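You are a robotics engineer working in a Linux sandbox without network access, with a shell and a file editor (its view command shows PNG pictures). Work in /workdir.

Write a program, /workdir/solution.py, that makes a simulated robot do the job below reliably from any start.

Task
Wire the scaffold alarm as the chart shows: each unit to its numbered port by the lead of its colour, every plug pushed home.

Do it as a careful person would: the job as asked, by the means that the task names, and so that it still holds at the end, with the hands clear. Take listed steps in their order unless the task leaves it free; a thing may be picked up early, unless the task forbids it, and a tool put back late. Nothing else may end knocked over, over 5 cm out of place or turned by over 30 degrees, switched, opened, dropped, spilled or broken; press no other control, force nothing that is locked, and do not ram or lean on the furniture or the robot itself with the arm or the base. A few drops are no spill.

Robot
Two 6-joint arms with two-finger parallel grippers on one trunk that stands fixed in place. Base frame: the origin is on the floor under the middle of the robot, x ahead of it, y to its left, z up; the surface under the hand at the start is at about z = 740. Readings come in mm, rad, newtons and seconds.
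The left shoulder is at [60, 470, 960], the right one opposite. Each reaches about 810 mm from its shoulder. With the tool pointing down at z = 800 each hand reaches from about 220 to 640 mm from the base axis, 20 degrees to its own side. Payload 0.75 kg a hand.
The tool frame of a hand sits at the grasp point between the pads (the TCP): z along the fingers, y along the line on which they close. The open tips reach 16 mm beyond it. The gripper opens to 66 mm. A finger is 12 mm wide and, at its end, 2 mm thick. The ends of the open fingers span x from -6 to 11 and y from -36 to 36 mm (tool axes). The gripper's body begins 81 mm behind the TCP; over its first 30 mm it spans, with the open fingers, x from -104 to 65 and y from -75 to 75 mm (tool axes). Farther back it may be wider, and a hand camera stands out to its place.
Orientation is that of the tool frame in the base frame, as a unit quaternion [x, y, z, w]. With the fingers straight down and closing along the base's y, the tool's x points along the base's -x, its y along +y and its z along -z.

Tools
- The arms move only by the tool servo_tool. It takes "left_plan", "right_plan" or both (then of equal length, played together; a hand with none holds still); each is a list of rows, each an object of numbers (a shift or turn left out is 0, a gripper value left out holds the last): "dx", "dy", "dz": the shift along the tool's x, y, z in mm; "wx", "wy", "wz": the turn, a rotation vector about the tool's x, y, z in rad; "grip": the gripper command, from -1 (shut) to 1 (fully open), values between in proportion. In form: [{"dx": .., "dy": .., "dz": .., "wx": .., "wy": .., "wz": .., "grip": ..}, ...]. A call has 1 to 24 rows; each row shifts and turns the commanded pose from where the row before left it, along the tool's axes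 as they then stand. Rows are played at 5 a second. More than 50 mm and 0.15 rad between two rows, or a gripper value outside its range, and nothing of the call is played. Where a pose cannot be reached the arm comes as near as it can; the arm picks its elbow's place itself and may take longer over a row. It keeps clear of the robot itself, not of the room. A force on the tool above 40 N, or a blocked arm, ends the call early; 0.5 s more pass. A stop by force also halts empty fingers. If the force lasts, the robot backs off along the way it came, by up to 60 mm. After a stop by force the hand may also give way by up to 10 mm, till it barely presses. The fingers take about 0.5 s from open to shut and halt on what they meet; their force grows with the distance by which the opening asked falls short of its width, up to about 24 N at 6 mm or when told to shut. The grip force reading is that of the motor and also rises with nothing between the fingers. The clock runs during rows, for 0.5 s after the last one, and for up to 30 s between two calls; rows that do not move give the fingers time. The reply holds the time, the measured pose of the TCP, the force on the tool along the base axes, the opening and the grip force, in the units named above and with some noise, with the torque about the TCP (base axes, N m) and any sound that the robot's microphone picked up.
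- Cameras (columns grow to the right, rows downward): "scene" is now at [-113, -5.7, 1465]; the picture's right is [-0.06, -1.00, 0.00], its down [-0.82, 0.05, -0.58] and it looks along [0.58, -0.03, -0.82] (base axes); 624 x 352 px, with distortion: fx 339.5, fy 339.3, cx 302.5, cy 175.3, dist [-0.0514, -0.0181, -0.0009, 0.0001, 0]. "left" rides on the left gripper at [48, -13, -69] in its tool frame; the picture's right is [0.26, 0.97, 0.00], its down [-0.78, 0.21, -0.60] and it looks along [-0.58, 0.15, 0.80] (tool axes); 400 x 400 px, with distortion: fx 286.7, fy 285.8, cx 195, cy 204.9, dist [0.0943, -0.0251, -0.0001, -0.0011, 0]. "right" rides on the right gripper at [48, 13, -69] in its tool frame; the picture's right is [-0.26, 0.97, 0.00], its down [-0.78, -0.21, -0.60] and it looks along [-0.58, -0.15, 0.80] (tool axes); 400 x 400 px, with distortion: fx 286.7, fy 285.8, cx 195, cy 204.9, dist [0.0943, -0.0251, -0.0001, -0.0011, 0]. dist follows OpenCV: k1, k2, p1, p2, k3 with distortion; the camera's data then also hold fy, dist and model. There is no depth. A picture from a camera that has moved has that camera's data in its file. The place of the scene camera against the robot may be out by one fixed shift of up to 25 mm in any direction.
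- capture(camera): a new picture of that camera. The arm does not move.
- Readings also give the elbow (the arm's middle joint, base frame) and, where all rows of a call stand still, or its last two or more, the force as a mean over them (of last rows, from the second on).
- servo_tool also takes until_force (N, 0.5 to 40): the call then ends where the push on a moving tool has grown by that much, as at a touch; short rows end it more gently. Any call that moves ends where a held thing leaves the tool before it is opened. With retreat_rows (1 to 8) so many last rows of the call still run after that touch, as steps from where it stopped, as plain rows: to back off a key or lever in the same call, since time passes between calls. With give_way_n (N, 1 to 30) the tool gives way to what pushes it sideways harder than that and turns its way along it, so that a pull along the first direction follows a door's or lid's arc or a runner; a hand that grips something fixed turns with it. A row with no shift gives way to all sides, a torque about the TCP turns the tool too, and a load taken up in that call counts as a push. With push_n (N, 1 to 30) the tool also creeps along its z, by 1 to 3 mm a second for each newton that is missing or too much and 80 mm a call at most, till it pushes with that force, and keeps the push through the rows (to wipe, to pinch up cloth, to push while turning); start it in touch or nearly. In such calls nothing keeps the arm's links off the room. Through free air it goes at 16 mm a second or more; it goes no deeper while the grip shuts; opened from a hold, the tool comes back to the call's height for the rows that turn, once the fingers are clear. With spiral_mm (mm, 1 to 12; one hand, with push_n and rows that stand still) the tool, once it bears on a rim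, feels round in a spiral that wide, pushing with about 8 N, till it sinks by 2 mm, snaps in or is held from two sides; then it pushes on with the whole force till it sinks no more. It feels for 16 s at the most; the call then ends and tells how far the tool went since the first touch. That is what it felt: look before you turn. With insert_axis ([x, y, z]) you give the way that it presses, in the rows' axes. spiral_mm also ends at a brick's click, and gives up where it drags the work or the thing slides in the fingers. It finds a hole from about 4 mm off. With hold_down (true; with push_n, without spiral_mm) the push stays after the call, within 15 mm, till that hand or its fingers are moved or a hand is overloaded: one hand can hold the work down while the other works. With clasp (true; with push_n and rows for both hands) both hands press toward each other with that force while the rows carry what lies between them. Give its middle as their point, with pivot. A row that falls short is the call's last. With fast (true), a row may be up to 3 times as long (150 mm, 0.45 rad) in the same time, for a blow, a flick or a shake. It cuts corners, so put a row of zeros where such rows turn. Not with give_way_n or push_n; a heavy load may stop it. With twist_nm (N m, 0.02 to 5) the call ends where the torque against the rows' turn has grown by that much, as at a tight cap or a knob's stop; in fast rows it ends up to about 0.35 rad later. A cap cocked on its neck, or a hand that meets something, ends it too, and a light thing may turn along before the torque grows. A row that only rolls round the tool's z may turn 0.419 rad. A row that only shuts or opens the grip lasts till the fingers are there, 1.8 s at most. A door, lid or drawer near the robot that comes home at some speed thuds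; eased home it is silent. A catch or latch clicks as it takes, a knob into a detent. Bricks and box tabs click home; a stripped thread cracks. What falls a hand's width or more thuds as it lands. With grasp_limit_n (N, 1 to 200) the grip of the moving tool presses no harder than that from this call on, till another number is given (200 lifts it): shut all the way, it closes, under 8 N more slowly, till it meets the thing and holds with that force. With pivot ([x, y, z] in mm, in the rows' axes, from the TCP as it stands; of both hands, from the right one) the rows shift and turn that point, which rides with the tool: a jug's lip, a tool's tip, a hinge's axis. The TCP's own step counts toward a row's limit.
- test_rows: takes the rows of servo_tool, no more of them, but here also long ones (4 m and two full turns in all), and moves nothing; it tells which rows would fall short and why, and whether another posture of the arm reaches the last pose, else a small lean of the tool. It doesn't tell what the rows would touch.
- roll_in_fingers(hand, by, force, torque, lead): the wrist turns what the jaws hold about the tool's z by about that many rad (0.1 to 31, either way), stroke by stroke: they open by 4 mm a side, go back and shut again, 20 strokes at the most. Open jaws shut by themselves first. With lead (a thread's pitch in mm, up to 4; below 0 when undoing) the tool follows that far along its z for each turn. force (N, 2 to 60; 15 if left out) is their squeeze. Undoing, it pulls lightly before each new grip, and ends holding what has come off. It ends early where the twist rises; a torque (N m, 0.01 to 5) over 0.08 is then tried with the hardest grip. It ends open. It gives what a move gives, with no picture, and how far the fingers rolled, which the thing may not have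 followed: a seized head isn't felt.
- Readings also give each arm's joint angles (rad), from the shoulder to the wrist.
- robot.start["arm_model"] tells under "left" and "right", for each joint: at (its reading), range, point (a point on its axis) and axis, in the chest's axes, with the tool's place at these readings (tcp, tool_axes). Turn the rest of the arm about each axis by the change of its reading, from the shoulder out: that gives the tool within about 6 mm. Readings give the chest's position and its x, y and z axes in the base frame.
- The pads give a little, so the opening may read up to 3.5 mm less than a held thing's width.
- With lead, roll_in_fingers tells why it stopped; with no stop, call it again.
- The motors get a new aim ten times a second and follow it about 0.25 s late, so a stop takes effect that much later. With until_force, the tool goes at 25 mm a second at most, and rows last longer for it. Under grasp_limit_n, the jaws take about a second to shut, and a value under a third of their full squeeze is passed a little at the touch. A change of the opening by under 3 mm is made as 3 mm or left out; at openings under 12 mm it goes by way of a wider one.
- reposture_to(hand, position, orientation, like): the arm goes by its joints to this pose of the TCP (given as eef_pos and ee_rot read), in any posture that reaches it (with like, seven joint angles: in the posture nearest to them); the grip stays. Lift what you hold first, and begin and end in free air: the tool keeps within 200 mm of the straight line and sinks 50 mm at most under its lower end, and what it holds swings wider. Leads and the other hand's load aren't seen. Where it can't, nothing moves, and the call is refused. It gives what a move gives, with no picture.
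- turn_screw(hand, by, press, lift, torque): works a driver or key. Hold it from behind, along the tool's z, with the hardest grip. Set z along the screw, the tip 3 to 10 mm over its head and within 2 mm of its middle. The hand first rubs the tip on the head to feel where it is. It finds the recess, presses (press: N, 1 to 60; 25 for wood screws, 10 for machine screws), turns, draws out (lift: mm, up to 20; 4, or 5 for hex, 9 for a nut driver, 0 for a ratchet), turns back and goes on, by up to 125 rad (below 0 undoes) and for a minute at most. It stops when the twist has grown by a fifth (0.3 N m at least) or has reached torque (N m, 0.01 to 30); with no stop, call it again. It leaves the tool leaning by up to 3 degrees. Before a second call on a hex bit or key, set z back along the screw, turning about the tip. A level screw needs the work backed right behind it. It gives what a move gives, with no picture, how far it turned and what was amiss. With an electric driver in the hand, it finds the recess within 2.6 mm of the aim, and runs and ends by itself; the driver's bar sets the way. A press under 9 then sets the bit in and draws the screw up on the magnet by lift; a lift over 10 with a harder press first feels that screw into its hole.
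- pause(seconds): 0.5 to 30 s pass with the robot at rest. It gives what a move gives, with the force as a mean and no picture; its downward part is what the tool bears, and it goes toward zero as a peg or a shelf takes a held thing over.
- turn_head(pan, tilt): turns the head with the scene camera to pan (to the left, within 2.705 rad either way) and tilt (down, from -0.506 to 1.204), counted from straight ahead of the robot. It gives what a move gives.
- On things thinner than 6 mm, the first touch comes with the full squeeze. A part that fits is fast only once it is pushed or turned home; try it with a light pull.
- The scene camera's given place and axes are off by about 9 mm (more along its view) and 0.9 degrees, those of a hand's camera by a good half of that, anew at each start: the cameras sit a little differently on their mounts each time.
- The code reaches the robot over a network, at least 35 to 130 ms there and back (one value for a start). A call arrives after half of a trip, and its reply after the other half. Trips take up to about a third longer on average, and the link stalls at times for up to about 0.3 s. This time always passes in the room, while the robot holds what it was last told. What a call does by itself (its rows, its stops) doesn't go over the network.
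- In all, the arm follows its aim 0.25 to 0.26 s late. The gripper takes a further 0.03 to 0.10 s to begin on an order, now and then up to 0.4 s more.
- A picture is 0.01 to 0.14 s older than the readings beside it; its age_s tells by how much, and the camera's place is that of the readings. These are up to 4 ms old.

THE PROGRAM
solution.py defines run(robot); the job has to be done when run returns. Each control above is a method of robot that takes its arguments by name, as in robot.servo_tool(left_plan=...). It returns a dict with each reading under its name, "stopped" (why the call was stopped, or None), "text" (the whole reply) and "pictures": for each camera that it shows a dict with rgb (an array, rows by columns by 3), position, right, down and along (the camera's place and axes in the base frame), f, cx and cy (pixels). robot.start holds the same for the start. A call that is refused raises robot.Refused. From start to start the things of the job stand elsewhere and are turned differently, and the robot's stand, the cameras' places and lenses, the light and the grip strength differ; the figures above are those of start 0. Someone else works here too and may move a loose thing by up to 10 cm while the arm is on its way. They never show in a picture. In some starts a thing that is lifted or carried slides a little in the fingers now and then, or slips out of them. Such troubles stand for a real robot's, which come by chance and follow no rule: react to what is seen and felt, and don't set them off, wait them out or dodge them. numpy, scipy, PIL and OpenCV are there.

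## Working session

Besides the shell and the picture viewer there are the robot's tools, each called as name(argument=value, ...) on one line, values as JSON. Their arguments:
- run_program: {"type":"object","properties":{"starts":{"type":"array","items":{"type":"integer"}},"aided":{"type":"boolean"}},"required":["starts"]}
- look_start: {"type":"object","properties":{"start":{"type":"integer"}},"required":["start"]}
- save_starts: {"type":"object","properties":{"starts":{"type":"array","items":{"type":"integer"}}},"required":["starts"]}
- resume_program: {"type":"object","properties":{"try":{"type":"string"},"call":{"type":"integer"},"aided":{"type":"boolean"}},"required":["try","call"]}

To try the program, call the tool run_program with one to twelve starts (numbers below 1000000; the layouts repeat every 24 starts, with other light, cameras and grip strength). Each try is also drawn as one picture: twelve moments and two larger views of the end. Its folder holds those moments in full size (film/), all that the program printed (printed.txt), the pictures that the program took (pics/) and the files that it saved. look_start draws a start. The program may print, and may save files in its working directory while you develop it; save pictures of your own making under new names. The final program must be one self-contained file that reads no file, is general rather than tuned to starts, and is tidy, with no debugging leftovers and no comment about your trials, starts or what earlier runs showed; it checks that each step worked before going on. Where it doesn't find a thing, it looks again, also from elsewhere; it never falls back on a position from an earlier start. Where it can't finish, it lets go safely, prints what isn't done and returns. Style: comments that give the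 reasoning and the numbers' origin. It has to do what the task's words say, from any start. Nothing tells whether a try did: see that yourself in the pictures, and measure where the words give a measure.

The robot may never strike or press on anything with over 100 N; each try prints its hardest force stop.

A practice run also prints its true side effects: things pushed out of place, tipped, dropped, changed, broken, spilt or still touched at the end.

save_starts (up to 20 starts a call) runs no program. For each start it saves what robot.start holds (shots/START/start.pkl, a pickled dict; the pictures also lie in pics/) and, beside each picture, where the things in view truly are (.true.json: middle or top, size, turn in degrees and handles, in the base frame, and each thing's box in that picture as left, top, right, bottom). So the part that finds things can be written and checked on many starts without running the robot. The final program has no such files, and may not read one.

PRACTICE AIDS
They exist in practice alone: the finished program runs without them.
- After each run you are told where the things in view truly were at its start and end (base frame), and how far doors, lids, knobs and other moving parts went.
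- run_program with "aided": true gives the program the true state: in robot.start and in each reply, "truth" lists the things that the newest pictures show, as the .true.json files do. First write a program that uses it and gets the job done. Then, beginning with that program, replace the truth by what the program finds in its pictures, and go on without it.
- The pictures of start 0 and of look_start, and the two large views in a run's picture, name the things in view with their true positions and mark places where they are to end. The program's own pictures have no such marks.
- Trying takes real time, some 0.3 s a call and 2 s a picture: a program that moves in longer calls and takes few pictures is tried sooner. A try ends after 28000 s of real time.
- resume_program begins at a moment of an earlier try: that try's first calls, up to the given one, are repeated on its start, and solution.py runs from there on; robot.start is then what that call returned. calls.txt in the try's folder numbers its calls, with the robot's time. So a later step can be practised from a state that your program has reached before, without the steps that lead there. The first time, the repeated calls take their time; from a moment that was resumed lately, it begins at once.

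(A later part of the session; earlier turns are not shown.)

```bash
cd /workdir; cat src/a_head.py src/b_arm.py
```

```text
"""Wire the scaffold alarm: each unit to its numbered port by the lead of its colour.

The head camera finds the row of units.  Each arm then calibrates its joint readings and its
camera on the row's sockets, and the hand cameras map the loose plugs.  Plug by plug, a hand
takes the body between its fingertips, measures how it sits there, leads the pin into the socket
and pushes it home along its axis.  At the end all sixteen sockets are looked at once more.

Lengths are in mm and angles in rad.  Unless said otherwise, places are in the site frame: its
origin is on the table under the middle of the hub's face, x points into that face, y to the left
and z up.
"""
from collections import Counter, namedtuple
from copy import copy
from itertools import product

import cv2
import numpy as np
from scipy.spatial.transform import Rotation

# ---------------------------------------------------------------------------------------------
# The equipment.  Its dimensions were measured by triangulation in hand-camera pictures.

SOCKET_Z = 36.0
UNIT_Y = {"BATTERY": 385.0, "SIREN": 320.0, "BEACON": 255.0, "KEYPAD": 190.0,
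          "MOTION": -190.0, "CAMERA": -255.0, "GATE": -320.0, "LAMP": -385.0}
PORT_Y = {f"port {n}": 162.0 - 36.0 * n for n in range(1, 9)}
SOCKETS = {name: np.array([0.0, y, SOCKET_Z]) for name, y in {**UNIT_Y, **PORT_Y}.items()}
UNIT_PAINT = {"BATTERY": (45, 42, 45), "SIREN": (180, 30, 30), "BEACON": (50, 48, 52),
              "KEYPAD": (90, 90, 100), "MOTION": (205, 200, 195), "CAMERA": (205, 200, 195),
              "GATE": (25, 115, 55), "LAMP": (210, 170, 20)}
# What stands on each unit's box: the x of its front, its half width and the z of its top.
UNIT_TOP = {"BATTERY": (8, 27, 80), "SIREN": (-2, 25, 118), "BEACON": (6, 22, 114), "KEYPAD": (0, 27, 73),
            "MOTION": (4, 22, 108), "CAMERA": (-5, 16, 112), "GATE": (8, 27, 86), "LAMP": (8, 27, 114)}
BOARD_TOP, UNIT_BOX_TOP, HUB_TOP = 14.0, 68.0, 80.0
UNIT_HALF, HUB_HALF, BOARD_HALF = 27.0, 150.0, 432.0
TABLE_EDGE, TABLE_HALF = -260.0, 650.0

# A plug, along its own x from the middle of its square body.
BODY_HALF = np.array([13.0, 6.2, 6.2])
PIN_TIP = 22.0
BOOT_END, BOOT_RADII = -23.0, (3.9, 2.9)
PIN_LENGTH = PIN_TIP - BODY_HALF[0]
# From plug to plug of a lead laid out, and how far apart its cord lets them be without pulling.
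LEAD_LENGTH, TETHER = 360.0, 300.0
CORD_LENGTH = LEAD_LENGTH + 2 * BOOT_END

CHART = {"red": ("BATTERY", "port 1"), "orange": ("BEACON", "port 2"), "white": ("SIREN", "port 3"),
         "green": ("MOTION", "port 4"), "blue": ("KEYPAD", "port 5"), "yellow": ("GATE", "port 6"),
         "purple": ("CAMERA", "port 7"), "black": ("LAMP", "port 8")}

X, Y, Z = np.eye(3)
RNG = np.random.default_rng(0)


class Failed(Exception):
    """A step did not work; the message says which."""


class Hindered(Failed):
    """Something held a hand back."""


# ---------------------------------------------------------------------------------------------
# Geometry

def turn(vector):
    return cv2.Rodrigues(np.asarray(vector, float))[0]


def turn_of(matrix):
    return Rotation.from_matrix(matrix).as_rotvec()


def wrap(angle):
    return (angle + np.pi) % (2 * np.pi) - np.pi


def frame(yaw, tilt=0.0, roll=0.0):
    """Axes with x heading along yaw, rolled about that heading and then raised by tilt."""
    return Rotation.from_euler("ZXY", np.stack(np.broadcast_arrays(yaw, roll, -tilt), -1)).as_matrix()


FINGERS_DOWN = np.diag([-1.0, 1.0, -1.0])


def hand_axes(yaw, tilt, roll=0.0):
    """Tool axes with the camera looking along yaw and the fingers pointing down and, by tilt, ahead."""
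    return frame(yaw, tilt, roll) @ FINGERS_DOWN


def hand_angles(axes):
    yaw, roll, pitch = Rotation.from_matrix(axes @ FINGERS_DOWN).as_euler("ZXY")
    return np.array([yaw, -pitch, roll])


def grid(*ranges):
    return np.stack(np.meshgrid(*ranges, indexing="ij"), -1).reshape(-1, len(ranges)).astype(float)


def corners(box):
    """The corners of a box that is given by its lowest and its highest one."""
    return np.where(grid([0, 1], [0, 1], [0, 1]) > 0, box[1], box[0])


def climb(score, start, spread, rounds=6, count=300):
    """Maximise score by the cross-entropy method: sample, keep the best tenth, narrow down."""
    best, cover = np.array(start, float), np.diag(np.square(spread, dtype=float))
    middle, top = best, -np.inf
    for _ in range(rounds):
        tries = middle + RNG.standard_normal((count, len(best))) @ np.linalg.cholesky(cover).T
        tries[0], tries[1] = best, middle
        values = score(tries)
        order = np.argsort(-values)
        best, top, elite = tries[order[0]], values[order[0]], tries[order[:count // 10]]
        middle, cover = elite.mean(0), 0.85 * np.cov(elite.T) + 0.15 * cover
    return best, top


# ---------------------------------------------------------------------------------------------
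# Pictures

def finger_planes(opening, side, margin):
    """Half-spaces (n, d), n.p <= d in tool axes, that enclose one finger: a wedge 10 mm wide and
    1.5 mm thick at its tip, 16.5 mm beyond the TCP, that grows towards the gripper's body."""
    planes = [((0, 0, 1), 16.5), ((0, 0, -1), 75.0),
              ((0, -side, 0), -opening / 2), ((0, side, 0.38), opening / 2 + 7.8),
              ((-1, 0, 0.39), 8.5), ((1, 0, 0.33), 13.5)]
    return [(np.array(n, float), d + margin) for n, d in planes]


class View:
    """A picture with its camera's lens and its place and axes."""

    def __init__(self, picture, place=None, axes=None):
        self.rgb = np.asarray(picture["rgb"], np.float32)
        self.focal = np.array([picture["f"], picture.get("fy", picture["f"])])
        self.centre = np.array([picture["cx"], picture["cy"]])
        self.lens = np.array(picture.get("dist", np.zeros(5)), float)
        self.size = np.array(self.rgb.shape[1::-1])
        self.place = np.array(picture["position"], float) if place is None else place
        self.axes = np.column_stack([picture[k] for k in ("right", "down", "along")]) if axes is None else axes
        self.clear = np.ones(self.rgb.shape[:2], np.float32)

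    def pixels(self, points):
        """Where points show.  Those behind or far beside the lens are put outside the picture."""
        local = ((points - self.place) @ self.axes).astype(np.float32)
        depth = np.maximum(local[..., 2], 1.0)
        a, b = local[..., 0] / depth, local[..., 1] / depth
        r2 = np.minimum(a * a + b * b, 2.0)
        k1, k2, p1, p2, k3 = self.lens.tolist()
        radial = 1 + r2 * (k1 + r2 * (k2 + r2 * k3))
        u = (a * radial + 2 * p1 * a * b + p2 * (r2 + 2 * a * a)) * float(self.focal[0]) + float(self.centre[0])
        v = (b * radial + 2 * p2 * a * b + p1 * (r2 + 2 * b * b)) * float(self.focal[1]) + float(self.centre[1])
        return np.where(((r2 < 1.8) & (depth > 1.0))[..., None], np.stack([u, v], -1), np.float32(-99))

    def rays(self, pixels):
        lens = np.array([[self.focal[0], 0, self.centre[0]], [0, self.focal[1], self.centre[1]], [0, 0, 1]])
        flat = cv2.undistortPoints(np.asarray(pixels, float).reshape(-1, 1, 2), lens, self.lens).reshape(-1, 2)
        return np.column_stack([flat, np.ones(len(flat))]) @ self.axes.T

    def mask_fingers(self, tool_place, tool_axes, opening, margin=1.5):
        """Mark the pixels whose rays meet a finger (every other pixel is fine enough)."""
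        columns, rows = np.arange(0, self.size[0], 2) + 0.5, np.arange(0, self.size[1], 2) + 0.5
        rays = self.rays(grid(rows, columns)[:, ::-1]) @ tool_axes
        eye = (self.place - tool_place) @ tool_axes
        hidden = np.zeros(len(rays), bool)
        for side in (-1, 1):
            enter, leave = np.zeros(len(rays)), np.full(len(rays), 1e4)
            for normal, limit in finger_planes(opening, side, margin):
                rate = rays @ normal
                reach = (limit - eye @ normal) / np.where(np.abs(rate) < 1e-9, 1e-9, rate)
                enter = np.where(rate < 0, np.maximum(enter, reach), enter)
                leave = np.where(rate >= 0, np.minimum(leave, reach), leave)
            hidden |= enter < leave
        self.clear = cv2.resize(np.float32(~hidden).reshape(len(rows), -1), tuple(self.size.tolist()))

    def hide(self, corners):
        """Mark the pixels that a convex thing with these corners covers."""
        pixels = self.pixels(corners)
        pixels = pixels[pixels[:, 0] != -99]
        if len(pixels) > 2:
            cv2.fillConvexPoly(self.clear, cv2.convexHull(np.int32(np.round(pixels))), 0.0)

    def shows(self, points):
        """The share of these points that is in the picture and not marked as hidden."""
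        return sample(self.clear, self.pixels(points)).mean()


def sample(image, pixels):
    """Bilinear values of image at an array of pixels; 0 outside it."""
    table = np.asarray(pixels, np.float32).reshape(len(pixels), -1, 2)
    return cv2.remap(image, table, None, cv2.INTER_LINEAR).reshape(pixels.shape[:-1] + image.shape[2:])



# ---------------------------------------------------------------------------------------------
# The arms.  A pose is six numbers: the place of the grip point, and the hand's yaw, tilt and roll.

# The middle of the patch on which the fingertips hold a plug, in tool axes.
GRIP_POINT = np.array([2.5, 0.0, 9.0])


def tool_of(poses):
    """The TCP's place and the tool axes that belong to poses."""
    axes = hand_axes(poses[..., 3], poses[..., 4], poses[..., 5])
    return poses[..., :3] - axes @ GRIP_POINT, axes


def shifted(pose, shift):
    return pose + np.r_[shift, 0, 0, 0]


def spin(axis, a, b):
    """The angle about axis that turns a towards b."""
    return np.arctan2(np.cross(a, b) @ axis, (a * b).sum(-1) - (a @ axis) * (b @ axis))


class Chain:
    """The kinematics of one arm, in the base frame."""

    # The readings list seven joints; the third is a blank.
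    USED = [0, 1, 3, 4, 5, 6]

    def __init__(self, model, chest):
        self.at = np.array(model["at"])[self.USED]
        self.range = np.array(model["range"])[self.USED]
        self.points = np.array(model["point"])[self.USED] + chest
        self.axes = np.array(model["axis"])[self.USED]
        self.axes /= np.linalg.norm(self.axes, axis=1, keepdims=True)
        self.tool = np.array(model["tcp"]) + chest, Rotation.from_matrix(np.transpose(model["tool_axes"])).as_matrix()

    def forward(self, joints):
        """The TCP's place, the tool axes, and the 6 x 6 Jacobian (shift, then turn)."""
        turned, shift = np.eye(3), np.zeros(3)
        axes, points = np.empty((2, 6, 3))
        for i, angle in enumerate(joints - self.at):
            axes[i], points[i] = turned @ self.axes[i], turned @ self.points[i] + shift
            turned = turned @ turn(self.axes[i] * angle)
            shift = points[i] - turned @ self.points[i]
        place = turned @ self.tool[0] + shift
        return place, turned @ self.tool[1], np.vstack([np.cross(axes, place - points).T, axes.T])

    def inverse(self, places, axes):
        """Joint angles for n tool poses, with the elbow up and the wrist bent down.  The last three
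        axes meet in a point, which settles the first three.  Out of reach, the elbow is straight."""
        def joint(i, angles):
            return Rotation.from_rotvec(np.outer(angles, self.axes[i]))

        a = self.axes
        shoulder, elbow, wrist = self.points[[1, 2, 4]]
        upper, fore = shoulder - elbow, wrist - elbow
        whole = Rotation.from_matrix(axes @ self.tool[1].T)
        target = places - whole.apply(self.tool[0] - wrist) - shoulder
        cosine = (upper @ upper + fore @ fore - (target ** 2).sum(1)) / (2 * np.linalg.norm(upper) * np.linalg.norm(fore))
        inner, bend = spin(a[2], upper, fore), spin(a[4], a[3], a[5])
        q0 = spin(a[0], wrist - shoulder, target)
        q2 = np.sign(inner) * np.arccos(np.clip(cosine, -1, 1)) - inner
        q1 = spin(a[1], joint(2, q2).apply(fore) - upper, joint(0, -q0).apply(target))
        rest = (joint(0, q0) * joint(1, q1) * joint(2, q2)).inv() * whole
        straight = np.clip(rest.apply(a[5]) @ a[3], -1, 1)
        q4 = np.sign(bend) * np.arccos(straight) - bend
        q3 = spin(a[3], joint(4, q4).apply(a[5]), rest.apply(a[5]))
        q5 = spin(a[5], a[4], ((joint(3, q3) * joint(4, q4)).inv() * rest).apply(a[4]))
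        joints = wrap(self.at + np.column_stack([q0, q1, q2, q3, q4, q5]))
        # The two rolling joints share the hand's twist.  It is that twist which stays within half a
        # turn; the last joint may then be past its stop, and mustn't seem to be back in range.
        shared = joints[:, 3] * straight
        joints[:, 5] = wrap(joints[:, 5] + shared) - shared
        return joints


class Arm:
    """Moves one hand in the site frame, allowing for the calibration and for the joints' play."""

    # Of each joint, in N m per rad, from the give of the arm under a push.
    STIFFNESS = np.array([140.0, 200.0, 300.0, 110.0, 190.0, 60.0])

    def __init__(self, robot, index, calibration):
        self.robot, self.index, self.calibration = robot, index, calibration
        self.name, self.side = (("left", 1), ("right", -1))[index]
        self.chain = Chain(robot.start["arm_model"][self.name], np.array(robot.start["chest position"]))
        self.sounds, self.astray = "", False
        self.read(robot.start)
        self.aim = self.joints.copy()
        place, axes = self.read_tool()
        view = View(robot.start["pictures"][self.name])
        self.mount = (view.place - place) @ axes, Rotation.from_matrix(axes.T @ view.axes).as_matrix()
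        # Friction leaves a joint short of its aim: by the first row when it rose, by the second
        # when it fell.  These are first guesses; every free move updates them.
        self.lags = np.array([[-3, -12, -6, 0, -6, -6], [2, 24, 9, 7, 2, 1]]) / 1000

    def read_tool(self):
        return np.array(self.reply[self.name + "_eef_pos"]), Rotation.from_quat(self.reply[self.name + "_ee_rot"]).as_matrix()

    def read(self, reply):
        """Take in a reply.  Joint angles are rounded to 1 mrad, so the tool's pose refines them."""
        self.reply = reply
        self.sounds += str(reply.get("heard") or "")
        self.opening = reply[self.name + "_gripper_width"]
        joints = np.array(reply[self.name + "_joint angles"])[Chain.USED]
        place, axes, jacobian = self.chain.forward(joints)
        read_place, read_axes = self.read_tool()
        rates = np.vstack([np.eye(6) / 0.0006, jacobian[:3] / 0.15, jacobian[3:] / 0.001])
        misses = np.r_[np.zeros(6), (read_place - place) / 0.15, turn_of(read_axes @ axes.T) / 0.001]
        self.joints = joints + np.linalg.lstsq(rates, misses, rcond=None)[0]

    def heard(self, sound):
        """Whether that sound came since the last asking."""
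        came, self.sounds = sound in self.sounds, self.sounds.replace(sound, "")
        return came

    def force(self):
        return np.array(self.reply[self.name + "_contact_force"]) @ self.calibration.site()[1]

    def tool(self, joints=None):
        """Where the TCP and the tool axes truly are, in the site frame."""
        origin, site = self.calibration.site()
        place, axes, _ = self.chain.forward((self.joints if joints is None else joints) + self.calibration.of(self)[0])
        return (place - origin) @ site, site.T @ axes

    def pose(self):
        place, axes = self.tool()
        return self.unwound(np.r_[place + axes @ GRIP_POINT, hand_angles(axes)])

    def from_shoulder(self, poses):
        origin, site = self.calibration.site()
        return poses[..., :2] - ((self.chain.points[1] - origin) @ site)[:2]

    def mirrored(self, pose):
        """This hand's counterpart of a pose that is given for the left one."""
        return np.multiply(pose, [1, self.side] * 3)

    def unwound(self, poses):
        """Poses with their yaw within half a turn of the arm's own heading, as the wrist needs it."""
        way = self.from_shoulder(poses)
        heading = np.arctan2(way[..., 1], way[..., 0])
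        poses = np.array(poses, float)
        poses[..., 3] = heading + wrap(poses[..., 3] - heading)
        return poses

    def joints_for(self, poses):
        """What the joints have to read at each of n poses."""
        origin, site = self.calibration.site()
        places, axes = tool_of(poses)
        return self.chain.inverse(places @ site.T + origin, site @ axes) - self.calibration.of(self)[0]

    def strain(self, poses):
        """For each of n poses: 0 where the arm is at ease and 1 at the edge of what it does well: a
        joint near its stop, the elbow nearly straight (at 0.2 rad) or the wrist (at 0)."""
        joints = self.joints_for(poses)
        to_stop = np.minimum(joints - self.chain.range[:, 0], self.chain.range[:, 1] - joints).min(1)
        return np.max([(0.35 - to_stop) / 0.25, (1.0 - joints[:, 2]) / 0.42, (0.7 - joints[:, 4]) / 0.42, 0 * to_stop], axis=0)

    def effort(self, poses):
        strain = self.strain(poses)
        return np.where(strain > 1, np.inf, strain ** 2)

    def easiest(self, pose, shifts, tilts, rolls):
        """The least strained of the poses that lie by one of these shifts to the arm's own side, tilts
        and rolls from the given one; small changes are preferred.  None if all are out of reach."""
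        changes = grid([0], shifts, [0], [0], tilts, rolls) * [1, self.side, 1, 1, 1, -self.side]
        poses = pose + changes
        costs = self.effort(poses) + ((changes / [1, 150, 1, 1, 0.7, 0.9]) ** 2).sum(1)
        return poses[costs.argmin()] if np.isfinite(costs.min()) else None

    def camera_on(self, place, axes):
        """The camera's place and axes on a tool that has these."""
        _, shift, twist = self.calibration.of(self)
        return place + axes @ (self.mount[0] + shift), axes @ turn(twist) @ self.mount[1]

    def look(self, margin=1.5):
        view = View(self.robot.capture(camera=self.name)["pictures"][self.name])
        self.place_view(view)
        view.mask_fingers(*self.tool(), self.opening, margin)
        return view

    def place_view(self, view):
        view.place, view.axes = self.camera_on(*self.tool())

    def rows_to(self, aims, longest=48.0, widest=0.145):
        """Rows that lead the commanded pose through these joint aims, one each if the limits allow."""
        rows = []
        place, axes, _ = self.chain.forward(self.aim)
        for aim in aims:
            next_place, next_axes, _ = self.chain.forward(aim)
            shift, twist = next_place - place, turn_of(axes.T @ next_axes)
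            parts = int(max(np.linalg.norm(shift) / longest, np.linalg.norm(twist) / widest)) + 1
            for part in range(parts):
                step = np.r_[shift @ axes @ turn(twist * part / parts), twist] / parts
                rows.append(dict(zip(("dx", "dy", "dz", "wx", "wy", "wz"), step.tolist())))
            place, axes = next_place, next_axes
        return rows

    def may_go(self, pose):
        """Whether the robot, which keeps clear of its own body, would let the hand go to a pose nearby."""
        rows = self.rows_to(self.joints_for(pose[None]), 1000.0, 1.0)
        return "fall short" not in self.robot.test_rows(**{self.name + "_plan": rows})["text"]

    def play(self, aims, opening=None):
        rows = self.rows_to(aims)
        if opening is not None:
            rows[0]["grip"] = opening / 33.0 - 1
        self.aim = np.array(aims[-1])
        for first in range(0, len(rows), 24):
            self.read(self.robot.servo_tool(**{self.name + "_plan": rows[first:first + 24]}))
            if self.reply["stopped"]:
                # After a stop the robot aims so that the hand stays where it is, without pressing.
                self.aim = self.slack_aim()
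                raise Hindered(self.reply["stopped"])

    def route(self, poses, step):
        """Poses, at most step mm and 0.12 rad apart, that ease from each given one to the next."""
        start, parts = self.pose(), []
        for goal in self.unwound(np.array(poses)):
            change = goal - start
            count = int(1.57 * max(np.linalg.norm(change[:3]) / step, np.linalg.norm(change[3:]) / 0.12)) + 2
            parts.append(start + np.outer(1 - np.cos(np.pi * np.arange(1, count + 1) / count), change) / 2)
            start = goal
        return np.vstack(parts)

    def lags_at(self, pose):
        """The shoulder's friction grows with its load: by 6.5 mrad for each 100 mm of reach."""
        lags = self.lags.copy()
        lags[1, 1] += 6.5e-5 * (np.linalg.norm(self.from_shoulder(pose)) - 440)
        return lags

    def slack_aim(self):
        """The aim that puts each joint in the middle of its play."""
        return self.joints - self.lags_at(self.pose()).mean(0)

    def move(self, *poses, step=36.0, opening=None, free=True):
        """Go through poses, aiming each joint past its goal by its lag.  Not free: it may touch."""
        before = last = self.joints
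        lag, way, aims = self.joints - self.aim, np.zeros(6), []
        route = self.route(poses, step)
        goals = self.joints_for(route)
        if np.abs(np.diff(np.vstack([before, goals]), axis=0)).max() > 1.2:
            self.astray = True
            raise Failed(f"the {self.name} wrist would have to flip over")
        for pose, joints in zip(route, goals):
            moving = np.abs(joints - last) > 0.001
            way, last = np.where(moving, np.sign(joints - last), way), np.where(moving, joints, last)
            rising, falling = self.lags_at(pose)
            aims.append(joints - np.where(way > 0, rising, np.where(way < 0, falling, lag)))
        self.play(aims, opening)
        if free:
            # Allowing for the play leaves 2 to 6 mm; much more means that the arm was held back.
            miss = np.linalg.norm(self.pose()[:3] - poses[-1][:3])
            if miss > 30:
                self.astray = True
                self.reset_aim()
                raise Hindered(f"the {self.name} hand did not get where it was sent")
            way = way * (np.abs(self.joints - before) > 0.0015) * (miss < 20)
            # One reading is noisy, and mostly it is the middle of the play that drifts, not its width.
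            surprise = (self.joints - self.aim - np.where(way > 0, rising, falling)) * np.abs(way)
            self.lags += 0.4 * surprise * np.where([way > 0, way < 0], 1.0, 0.9)

    def press(self, pose, lag, point, forces):
        """Go to pose and push at a point of the tool with these forces in turn.  Each joint is aimed
        past its place by what a force bends it, for a soft arm merely sent ahead would push aslant."""
        joints = self.joints_for(pose[None])[0]
        _, axes, jacobian = self.chain.forward(joints + self.calibration.of(self)[0])
        forces = forces @ self.calibration.site()[1].T
        torques = np.hstack([forces, np.cross(axes @ point, forces)]) @ jacobian / 1000
        self.play(joints - lag + torques / self.STIFFNESS)

    def reset_aim(self):
        """Command the pose that the hand has, whatever was commanded before."""
        readings = {key: self.reply[f"{self.name}_{name}"]
                    for key, name in (("position", "eef_pos"), ("orientation", "ee_rot"), ("like", "joint angles"))}
        try:
            self.read(self.robot.reposture_to(hand=self.name, **readings))
            self.aim = self.joints.copy()
        except self.robot.Refused:
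            self.relax()

    def start_over(self, pose):
        """Lift the hand by 100 mm and go to pose by the joints, from whatever posture the arm has."""
        self.reset_aim()
        up = dict(zip(("dx", "dy", "dz"), (25 * self.read_tool()[1][2]).tolist()))
        self.read(self.robot.servo_tool(**{self.name + "_plan": [up] * 4}))
        joints = self.joints_for(pose[None])[0]
        place, axes, _ = self.chain.forward(joints)
        try:
            self.read(self.robot.reposture_to(hand=self.name, position=place.tolist(), like=np.insert(joints, 2, 0).tolist(),
                                              orientation=Rotation.from_matrix(axes).as_quat().tolist()))
        except self.robot.Refused as refusal:
            self.reset_aim()
            raise Failed(f"the {self.name} arm can't get back into its posture: {refusal}")
        self.aim, self.astray = joints, False

    def relax(self):
        """Stop pressing."""
        self.play([self.slack_aim()] * 2)

    def grip(self, opening):
        self.play([self.aim] * 3, opening)
```

```bash
cd /workdir; cat src/c_row.py src/e_bench.py
```

```text
# ---------------------------------------------------------------------------------------------
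# The row of units, and calibration on its sockets

def row_paint(pitch):
    """Points spread over the row's front and the table before it, with the colour of each."""
    patches = [(0, y - UNIT_HALF, y + UNIT_HALF, BOARD_TOP, UNIT_BOX_TOP, UNIT_PAINT[name])
               for name, y in UNIT_Y.items()]
    patches += [(0, -HUB_HALF, HUB_HALF, BOARD_TOP, HUB_TOP, (210, 205, 195)),
                (-4, -BOARD_HALF, BOARD_HALF, 0, BOARD_TOP, (150, 115, 70)),
                (15, UNIT_Y["BEACON"] - 16, UNIT_Y["BEACON"] + 16, 74, 106, (230, 120, 15))]
    points, colours = [], []
    for x, y0, y1, z0, z1, colour in patches:
        spread = [np.linspace(a, b, 2 * max(1, round((b - a) / pitch)) + 1)[1::2] for a, b in ((y0, y1), (z0, z1))]
        points.append(grid([x], *spread))
        colours.append(np.tile(colour, (len(points[-1]), 1)))
    points.append(grid([-14, -28], np.arange(-BOARD_HALF, BOARD_HALF, 2 * pitch), [0]))
    colours.append(np.full((len(points[-1]), 3), 150))
    return np.vstack(points), np.vstack(colours)


def paint_match(view, pitch, blur):
    """A function that rates placings of row_paint's points by correlating their colours with the
    picture's.  Logarithms with each channel's mean taken off ignore exposure and colour cast."""
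    points, colours = row_paint(pitch)
    wanted = np.log(colours + 20.0).astype(np.float32)
    image = np.log(cv2.GaussianBlur(view.rgb, (0, 0), blur) + 20)

    def match(placed):
        pixels = view.pixels(placed)
        weight = sample(view.clear, pixels)[..., None]
        count = weight.sum(1, keepdims=True) + 1e-3
        seen = sample(image, pixels)
        seen = (seen - (seen * weight).sum(1, keepdims=True) / count) * weight
        model = (wanted - (wanted * weight).sum(1, keepdims=True) / count) * weight
        agreement = (seen * model).sum((1, 2)) / np.sqrt((seen ** 2).sum((1, 2)) * (model ** 2).sum((1, 2)) + 1e-3)
        # A handful of points can match anything.
        return agreement * (count / (count + 0.05 * len(points))).ravel()

    return points, match


def find_row(view, table_z):
    """The row's x, y and yaw in the base frame from a head-camera picture, and how well it fits."""
    def rate(points, match):
        def score(tries):
            origins = np.column_stack([tries[:, :2], np.full(len(tries), table_z)])
            return match(points @ frame(tries[:, 2]).transpose(0, 2, 1) + origins[:, None])
        return score

    # Anywhere within the arms' reach, and facing the robot.
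    tries = grid(np.arange(340, 780, 16), np.arange(-272, 273, 16), np.arange(-0.36, 0.37, 0.06))
    coarse = rate(*paint_match(view, 22, 2.5))
    values = np.concatenate([coarse(part) for part in np.array_split(tries, 12)])
    return climb(rate(*paint_match(view, 9, 1.0)), tries[values.argmax()], [10, 10, 0.03])


def align_row(view):
    """Shift and turn a hand's view till the row's paint matches it; gives how well it then does.
    The spreads allow for the errors of the head camera (35 mm) and of the wrist (6 degrees)."""
    def moves(tries):
        return Rotation.from_rotvec(tries[:, 3:]).as_matrix(), view.place + tries[:, :3]

    best = np.zeros(6)
    doubt = np.array([25, 25, 15, 0.06, 0.06, 0.06])
    for pitch, blur, spread, count in ((13, 6.0, doubt, 1500), (6, 2.0, doubt / 5, 300)):
        points, match = paint_match(view, pitch, blur)

        def score(tries):
            turns, places = moves(tries)
            return match((points - places[:, None]) @ turns + view.place) - 0.004 * ((tries / doubt) ** 2).sum(1)

        best, quality = climb(score, best, spread, 8, count)
    turns, places = moves(best[None])
    view.place, view.axes = places[0], turns[0] @ view.axes
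    return quality


def socket_response(view, socket, reach, step=0.4):
    """How much each point of the face within reach of a socket looks like one: a hole 6.5 mm
    wide that is darker than every quarter of the ring round it."""
    half, rim = int(reach / step), int(5.6 / step)
    offsets = np.arange(-half - rim, half + rim + 1) * step
    pixels = view.pixels((socket + grid([0], offsets, offsets)).reshape(len(offsets), -1, 3))
    grey = sample(view.rgb.mean(2), pixels)
    a, b = np.meshgrid(*[np.arange(-rim, rim + 1) * step] * 2)
    radius = np.hypot(a, b)
    ring = (radius > 3.7) & (radius < 5.5)

    def mean(image, kernel):
        return cv2.filter2D(image, -1, np.float32(kernel / kernel.sum()))[rim:-rim, rim:-rim]

    hole = mean(grey, radius < 2.8)
    quarters = np.array([mean(grey, ring & (np.abs(across) <= along))
                         for along, across in ((a, b), (-a, b), (b, a), (-b, a))])
    around = (quarters.min(0) + quarters.mean(0)) / 2
    response = (around - hole) / (around + hole + 20)
    return np.where((quarters.min(0) > hole) & (mean(sample(view.clear, pixels), radius < 5.5) > 0.97), response, 0)


def find_sockets(view, names, reach, step=0.4):
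    """The pixels of those named sockets that show.  One shift, of up to reach, is sought for all
    of them together, so that a digit or a letter can't pass for a hole."""
    responses = {}
    for name in names:
        way = SOCKETS[name] - view.place
        distance = np.linalg.norm(way)
        pixel = view.pixels(SOCKETS[name])
        # Farther off or more aslant, a hole is under 3 pixels wide.
        if way[0] / distance ** 2 > 1 / 550 and way[0] > 0.4 * distance and np.all((pixel > 0) & (pixel < view.size)):
            responses[name] = socket_response(view, SOCKETS[name], reach, step)
    if not responses:
        return {}
    slack = np.ones((2 * int(2.5 / step) + 1,) * 2, np.uint8)
    total = sum(cv2.dilate(r, slack) + 0.3 * r for r in responses.values())
    near = np.zeros(total.shape, np.uint8)
    near[np.unravel_index(total.argmax(), total.shape)] = 1
    near = cv2.dilate(near, slack, iterations=2)
    found = {}
    for name, response in responses.items():
        i, j = np.unravel_index((response * near).argmax(), response.shape)
        patch = response[max(i - 1, 0):i + 2, max(j - 1, 0):j + 2]
        if patch.shape == (3, 3) and patch.min() > 0 and patch.max() == patch[1, 1] > 0.17:
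            # The top of a parabola through the peak and its neighbours.
            fine = [(line[2] - line[0]) / (2 * (2 * line[1] - line[0] - line[2]) + 1e-9) for line in (patch[:, 1], patch[1])]
            shift = (np.array([i, j]) + fine - len(response) // 2) * step
            found[name] = view.pixels(SOCKETS[name] + np.r_[0, shift])
    return found


class Calibration:
    """The row's place in the base frame and, for each arm, the constant errors of its six joint
    readings and of its camera's mount: fitted together to all sightings of sockets so far."""

    # The task's figures: the wrist is out by degrees, the big joints by millimetres at the hand,
    # a hand camera by 5 mm and half a degree.
    ARM_DOUBT = [0.015] * 3 + [0.05] * 3 + [5.0] * 3 + [0.006] * 3
    DOUBT = np.array([30.0, 30.0, 2.0, 0.03] + ARM_DOUBT + ARM_DOUBT)

    def __init__(self, table_z):
        self.prior = np.zeros(len(self.DOUBT))
        self.prior[2] = table_z
        self.values = self.prior.copy()
        self.sightings = []
        # How far the sightings lie from the fit, in pixels.
        self.miss = np.inf

    def set_row(self, x, y, yaw):
        self.prior[[0, 1, 3]] = self.values[[0, 1, 3]] = x, y, yaw

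    def site(self):
        return self.values[:3], turn(Z * self.values[3])

    def of(self, arm):
        """The joint errors and the camera's shift and turn of one arm."""
        own = self.values[4 + 12 * arm.index:][:12]
        return own[:6], own[6:9], own[9:]

    def add(self, arm, joints, view, sockets):
        if sockets:
            local = view.rays(list(sockets.values())) @ view.axes
            self.sightings.append((arm, joints, np.array([SOCKETS[name] for name in sockets]), local[:, :2]))
            for _ in range(6):
                if self.improve() < 0.01:
                    break

    def improve(self):
        """One Gauss-Newton step; a sighting is good to about 0.4 pixels, 0.0014 rad."""
        normal = np.diag(self.DOUBT ** -2.0)
        slope = normal @ (self.values - self.prior)
        origin, site = self.site()
        misses = []
        for arm, joints, points, seen in self.sightings:
            place, axes, jacobian = arm.chain.forward(joints + self.of(arm)[0])
            eye, view = arm.camera_on(place, axes)
            levers = points @ site.T
            world = levers + origin
            local = (world - eye) @ view
            # How each point moves against the camera, in base axes, with each unknown.
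            motion = np.zeros((len(points), len(self.values), 3))
            first = 4 + 12 * arm.index
            motion[:, :3] = np.eye(3)
            motion[:, 3] = np.cross(Z, levers)
            motion[:, first:first + 6] = -jacobian[:3].T - np.cross(jacobian[3:].T, (world - place)[:, None])
            motion[:, first + 6:first + 9] = -axes.T
            motion[:, first + 9:first + 12] = -np.cross(axes.T, (world - eye)[:, None])
            motion = motion @ view
            flat = local[:, :2] / local[:, 2:]
            rates = (motion[..., :2] - motion[..., 2:] * flat[:, None]) / local[:, 2, None, None] / 0.0014
            miss = (flat - seen) / 0.0014
            # Outliers count less, judged against their own picture: a new one may be far off as a whole.
            size = np.linalg.norm(miss, axis=1)
            weight = 1 / np.maximum(1, size / 1.5) / np.maximum(1, size / (3 * np.median(size) + 3))
            normal += np.einsum("n,nai,nbi->ab", weight, rates, rates)
            slope += np.einsum("n,nai,ni->a", weight, rates, miss)
            misses.append(size)
        step = np.linalg.solve(normal, slope)
        self.values -= step
        self.miss = 0.4 * np.median(np.concatenate(misses))
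        return np.abs(step / self.DOUBT).max()



# ---------------------------------------------------------------------------------------------
# What is on the table, and the room that it leaves for a hand

def finger_points(opening):
    """Points on the outer edges of both fingers, in tool axes from the grip point."""
    back, across, side = grid([0, 6, 12, 19, 27, 37, 50, 68, 86], [0, 0.5, 1], [-1, 1]).T
    x = (-2 - 0.39 * back) * (1 - across) + (8 + 0.3 * back) * across
    return np.column_stack([x, side * (opening / 2 + np.minimum(1.5 + 0.38 * back, 27)), 16.5 - back]) - GRIP_POINT


# The rest of the hand: the fingers' rail, the camera, the motor and the wrist.
PALM_POINTS = np.vstack([grid([-37, -6, 25], np.linspace(-75, 75, 9), [-72, -104]), grid([42, 65], [-25, 25], [-68, -92]),
                         grid([-104, -80, -55], [-30, 0, 30], [-90, -135]), grid([-40, 40], [-40, 40], [-135, -190])]) - GRIP_POINT

# Boxes, each by its lowest and highest corner.
ROW_BOXES = [[(-4, -BOARD_HALF, -50), (80, BOARD_HALF, BOARD_TOP)], [(0, -HUB_HALF, 0), (80, HUB_HALF, HUB_TOP)]]
ROW_BOXES += [[(0, y - UNIT_HALF, 0), (60, y + UNIT_HALF, UNIT_BOX_TOP)] for y in UNIT_Y.values()]
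ROW_BOXES += [[(x, UNIT_Y[name] - half, UNIT_BOX_TOP), (60, UNIT_Y[name] + half, top)] for name, (x, half, top) in UNIT_TOP.items()]

# The robot keeps a hand off the plate that carries its arms: off all that is behind this x of the
# base frame and under this height over the table.
PLATE_X, PLATE_TOP = 180.0, 110.0


def cord_end(socket):
    """Where the cord leaves a plug that is home in socket."""
    return SOCKETS[socket] + (BOOT_END - BODY_HALF[0]) * X


class Bench:
    """Which sockets are filled and where the loose plugs were last seen."""

    def __init__(self, calibration):
        self.calibration = calibration
        self.seated = set()
        # Sockets in which a plug may have been left hanging, and those from which one stands proud.
        self.tried, self.proud = set(), set()
        self.loose = {colour: [] for colour in CHART}
        # Guesses at plugs that have moved unseen.
        self.traces = {colour: [] for colour in CHART}
        # What looked like a plug, but was none from close by or to the fingers.
        self.misses = []

    def open_sockets(self, colour):
        return [socket for socket in CHART[colour] if socket not in self.seated]

    def missing(self, colour):
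        return len(self.open_sockets(colour)) - len(self.loose[colour])

    def forget(self, plug):
        self.loose[plug.colour] = [other for other in self.loose[plug.colour] if other is not plug]

    def lose(self, plug):
        self.forget(plug)
        self.traces[plug.colour].append(plug)

    def credit(self, plug):
        """A plug's likeness, less something for each time that a hand has found nothing there."""
        return plug.likeness - 0.1 * sum(overlap(plug, other) for other in self.misses)

    def reopen(self, socket, plug):
        self.seated.remove(socket)
        self.proud.add(socket)
        self.lose(plug)

    def trace(self, colour):
        """A guess at a missing plug: as it was lost, else a lead's length behind its twin, else before its unit."""
        if self.traces[colour]:
            return self.traces[colour][-1]
        for twin in self.loose[colour]:
            return Plug(colour, twin.place - LEAD_LENGTH * twin.axes[:, 0], frame(twin.yaw + np.pi))
        return Plug(colour, SOCKETS[CHART[colour][0]] - 130 * X, frame(0.0))

    def tow(self, colour, end):
        """One plug of a lead has been taken to end, which drags the other along the row till the cord is slack."""
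        for twin in self.loose[colour]:
            self.lose(twin)
            slack = np.sqrt(max(TETHER ** 2 - (twin.place[0] - end[0]) ** 2, 0))
            twin.place[1] = np.clip(twin.place[1], end[1] - slack, end[1] + slack)

    def under_loop(self, colour):
        """The other plugs on which a half-done lead may come down once its second end is in: a cord
        stays within the ellipse that has its two ends as foci."""
        plugs = [plug for other in CHART if other != colour for plug in self.loose[other] + self.traces[other]]
        return [plug for plug in plugs if len(self.open_sockets(colour)) == 1
                and sum(np.linalg.norm(plug.place - cord_end(socket)) for socket in CHART[colour]) < CORD_LENGTH + 15]

    def threatened(self, plug):
        """Whether a plug should be taken before another lead buries it, and can be without burying others."""
        return not self.under_loop(plug.colour) and any(plug in self.under_loop(colour) for colour in CHART)

    def overhangs(self, socket):
        """Whether a plug in this socket would stand over another lead's loose plug, or within a hand's half width of it."""
        plugs = [plug for colour in CHART if socket not in CHART[colour] for plug in self.loose[colour] + self.traces[colour]]
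        return any(np.linalg.norm((plug.place - np.mean(seated_box(socket), axis=0))[:2]) < 55 for plug in plugs)

    def clearance(self, poses, opening):
        """For each of n poses, the hand's least distance from the row, the seated plugs and the
        robot's plate, and that of its palm from the table."""
        axes = hand_axes(poses[:, 3], poses[:, 4], poses[:, 5])
        points = np.float32(np.vstack([PALM_POINTS, finger_points(opening)]) @ axes.transpose(0, 2, 1) + poses[:, None, :3])
        origin, site = self.calibration.site()
        least = np.minimum(points[:, :len(PALM_POINTS), 2].min(1) - 8,
                           np.maximum(points @ site[0] + origin[0] - PLATE_X, points[..., 2] - PLATE_TOP).min(1))
        lowest, highest = points.min(1), points.max(1)
        for low, high in np.float32(ROW_BOXES + [seated_box(socket) for socket in self.seated]):
            near = np.all((highest > low - 15) & (lowest < high + 15), axis=1)
            beyond = np.maximum(low - points[near], points[near] - high)
            distance = np.linalg.norm(np.maximum(beyond, 0), axis=-1) + np.minimum(beyond.max(-1), 0)
            least[near] = np.minimum(least[near], distance.min(1))
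        return np.minimum(least, 15.0)

    def crowding(self, poses, opening):
        """A cost for passing close: infinite under 3 mm, which is twice what a hand is placed to."""
        room = self.clearance(poses, opening)
        return np.where(room < 3, np.inf, (np.maximum(9 - room, 0) / 8) ** 2)

    def take_in(self, view, least):
        """Update the plugs from a view: add those that it shows, forget those that it should."""
        hanging = []
        for socket in self.tried - self.seated:
            plug = see_socket(view, socket)
            if plug and plug.likeness > least:
                if face_gap(plug) < HOME_GAP and socket not in self.proud:
                    self.seated.add(socket)
                else:
                    hanging.append(plug)
        plain = copy(view)
        plain.clear = view.clear.copy()
        for socket in self.seated:
            plain.hide(corners(seated_box(socket)))
        for plug in hanging:
            plain.hide(plug.corners())
        for colour in CHART:
            wanted = len(self.open_sockets(colour))
            found = [plug for plug in hanging if plug.colour == colour]
            found += [plug for plug in find_lying(plain, colour) if self.credit(plug) > least] if wanted else []
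            for plug in self.loose[colour]:
                same = [other for other in found if overlap(plug, other)]
                if np.linalg.norm(plug.place - view.place) < 0.85 * sight_range(view) and plain.shows(plug.corners()) > 0.9:
                    # Less will do to confirm a plug than to find one.
                    again = None if same or plug.hangs() else fit_lying(plain, colour, plug.place)
                    if again and self.credit(again) > FAINT_LIKENESS:
                        found.append(again)
                    elif not same:
                        self.lose(plug)
                elif all(other.likeness < plug.likeness - 0.1 for other in same):
                    # A glimpse from afar or past a finger doesn't replace a better sight.
                    found = [other for other in found if other not in same] + [plug]
            found = self.loose[colour] = sorted(found, key=self.credit, reverse=True)[:wanted]
            # The traces nearest to known plugs have been followed up.
            traces = self.traces[colour]
            while len(traces) > self.missing(colour):
                traces.remove(min(traces, key=lambda trace: min([np.linalg.norm(trace.place - plug.place) for plug in found], default=0)))
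```

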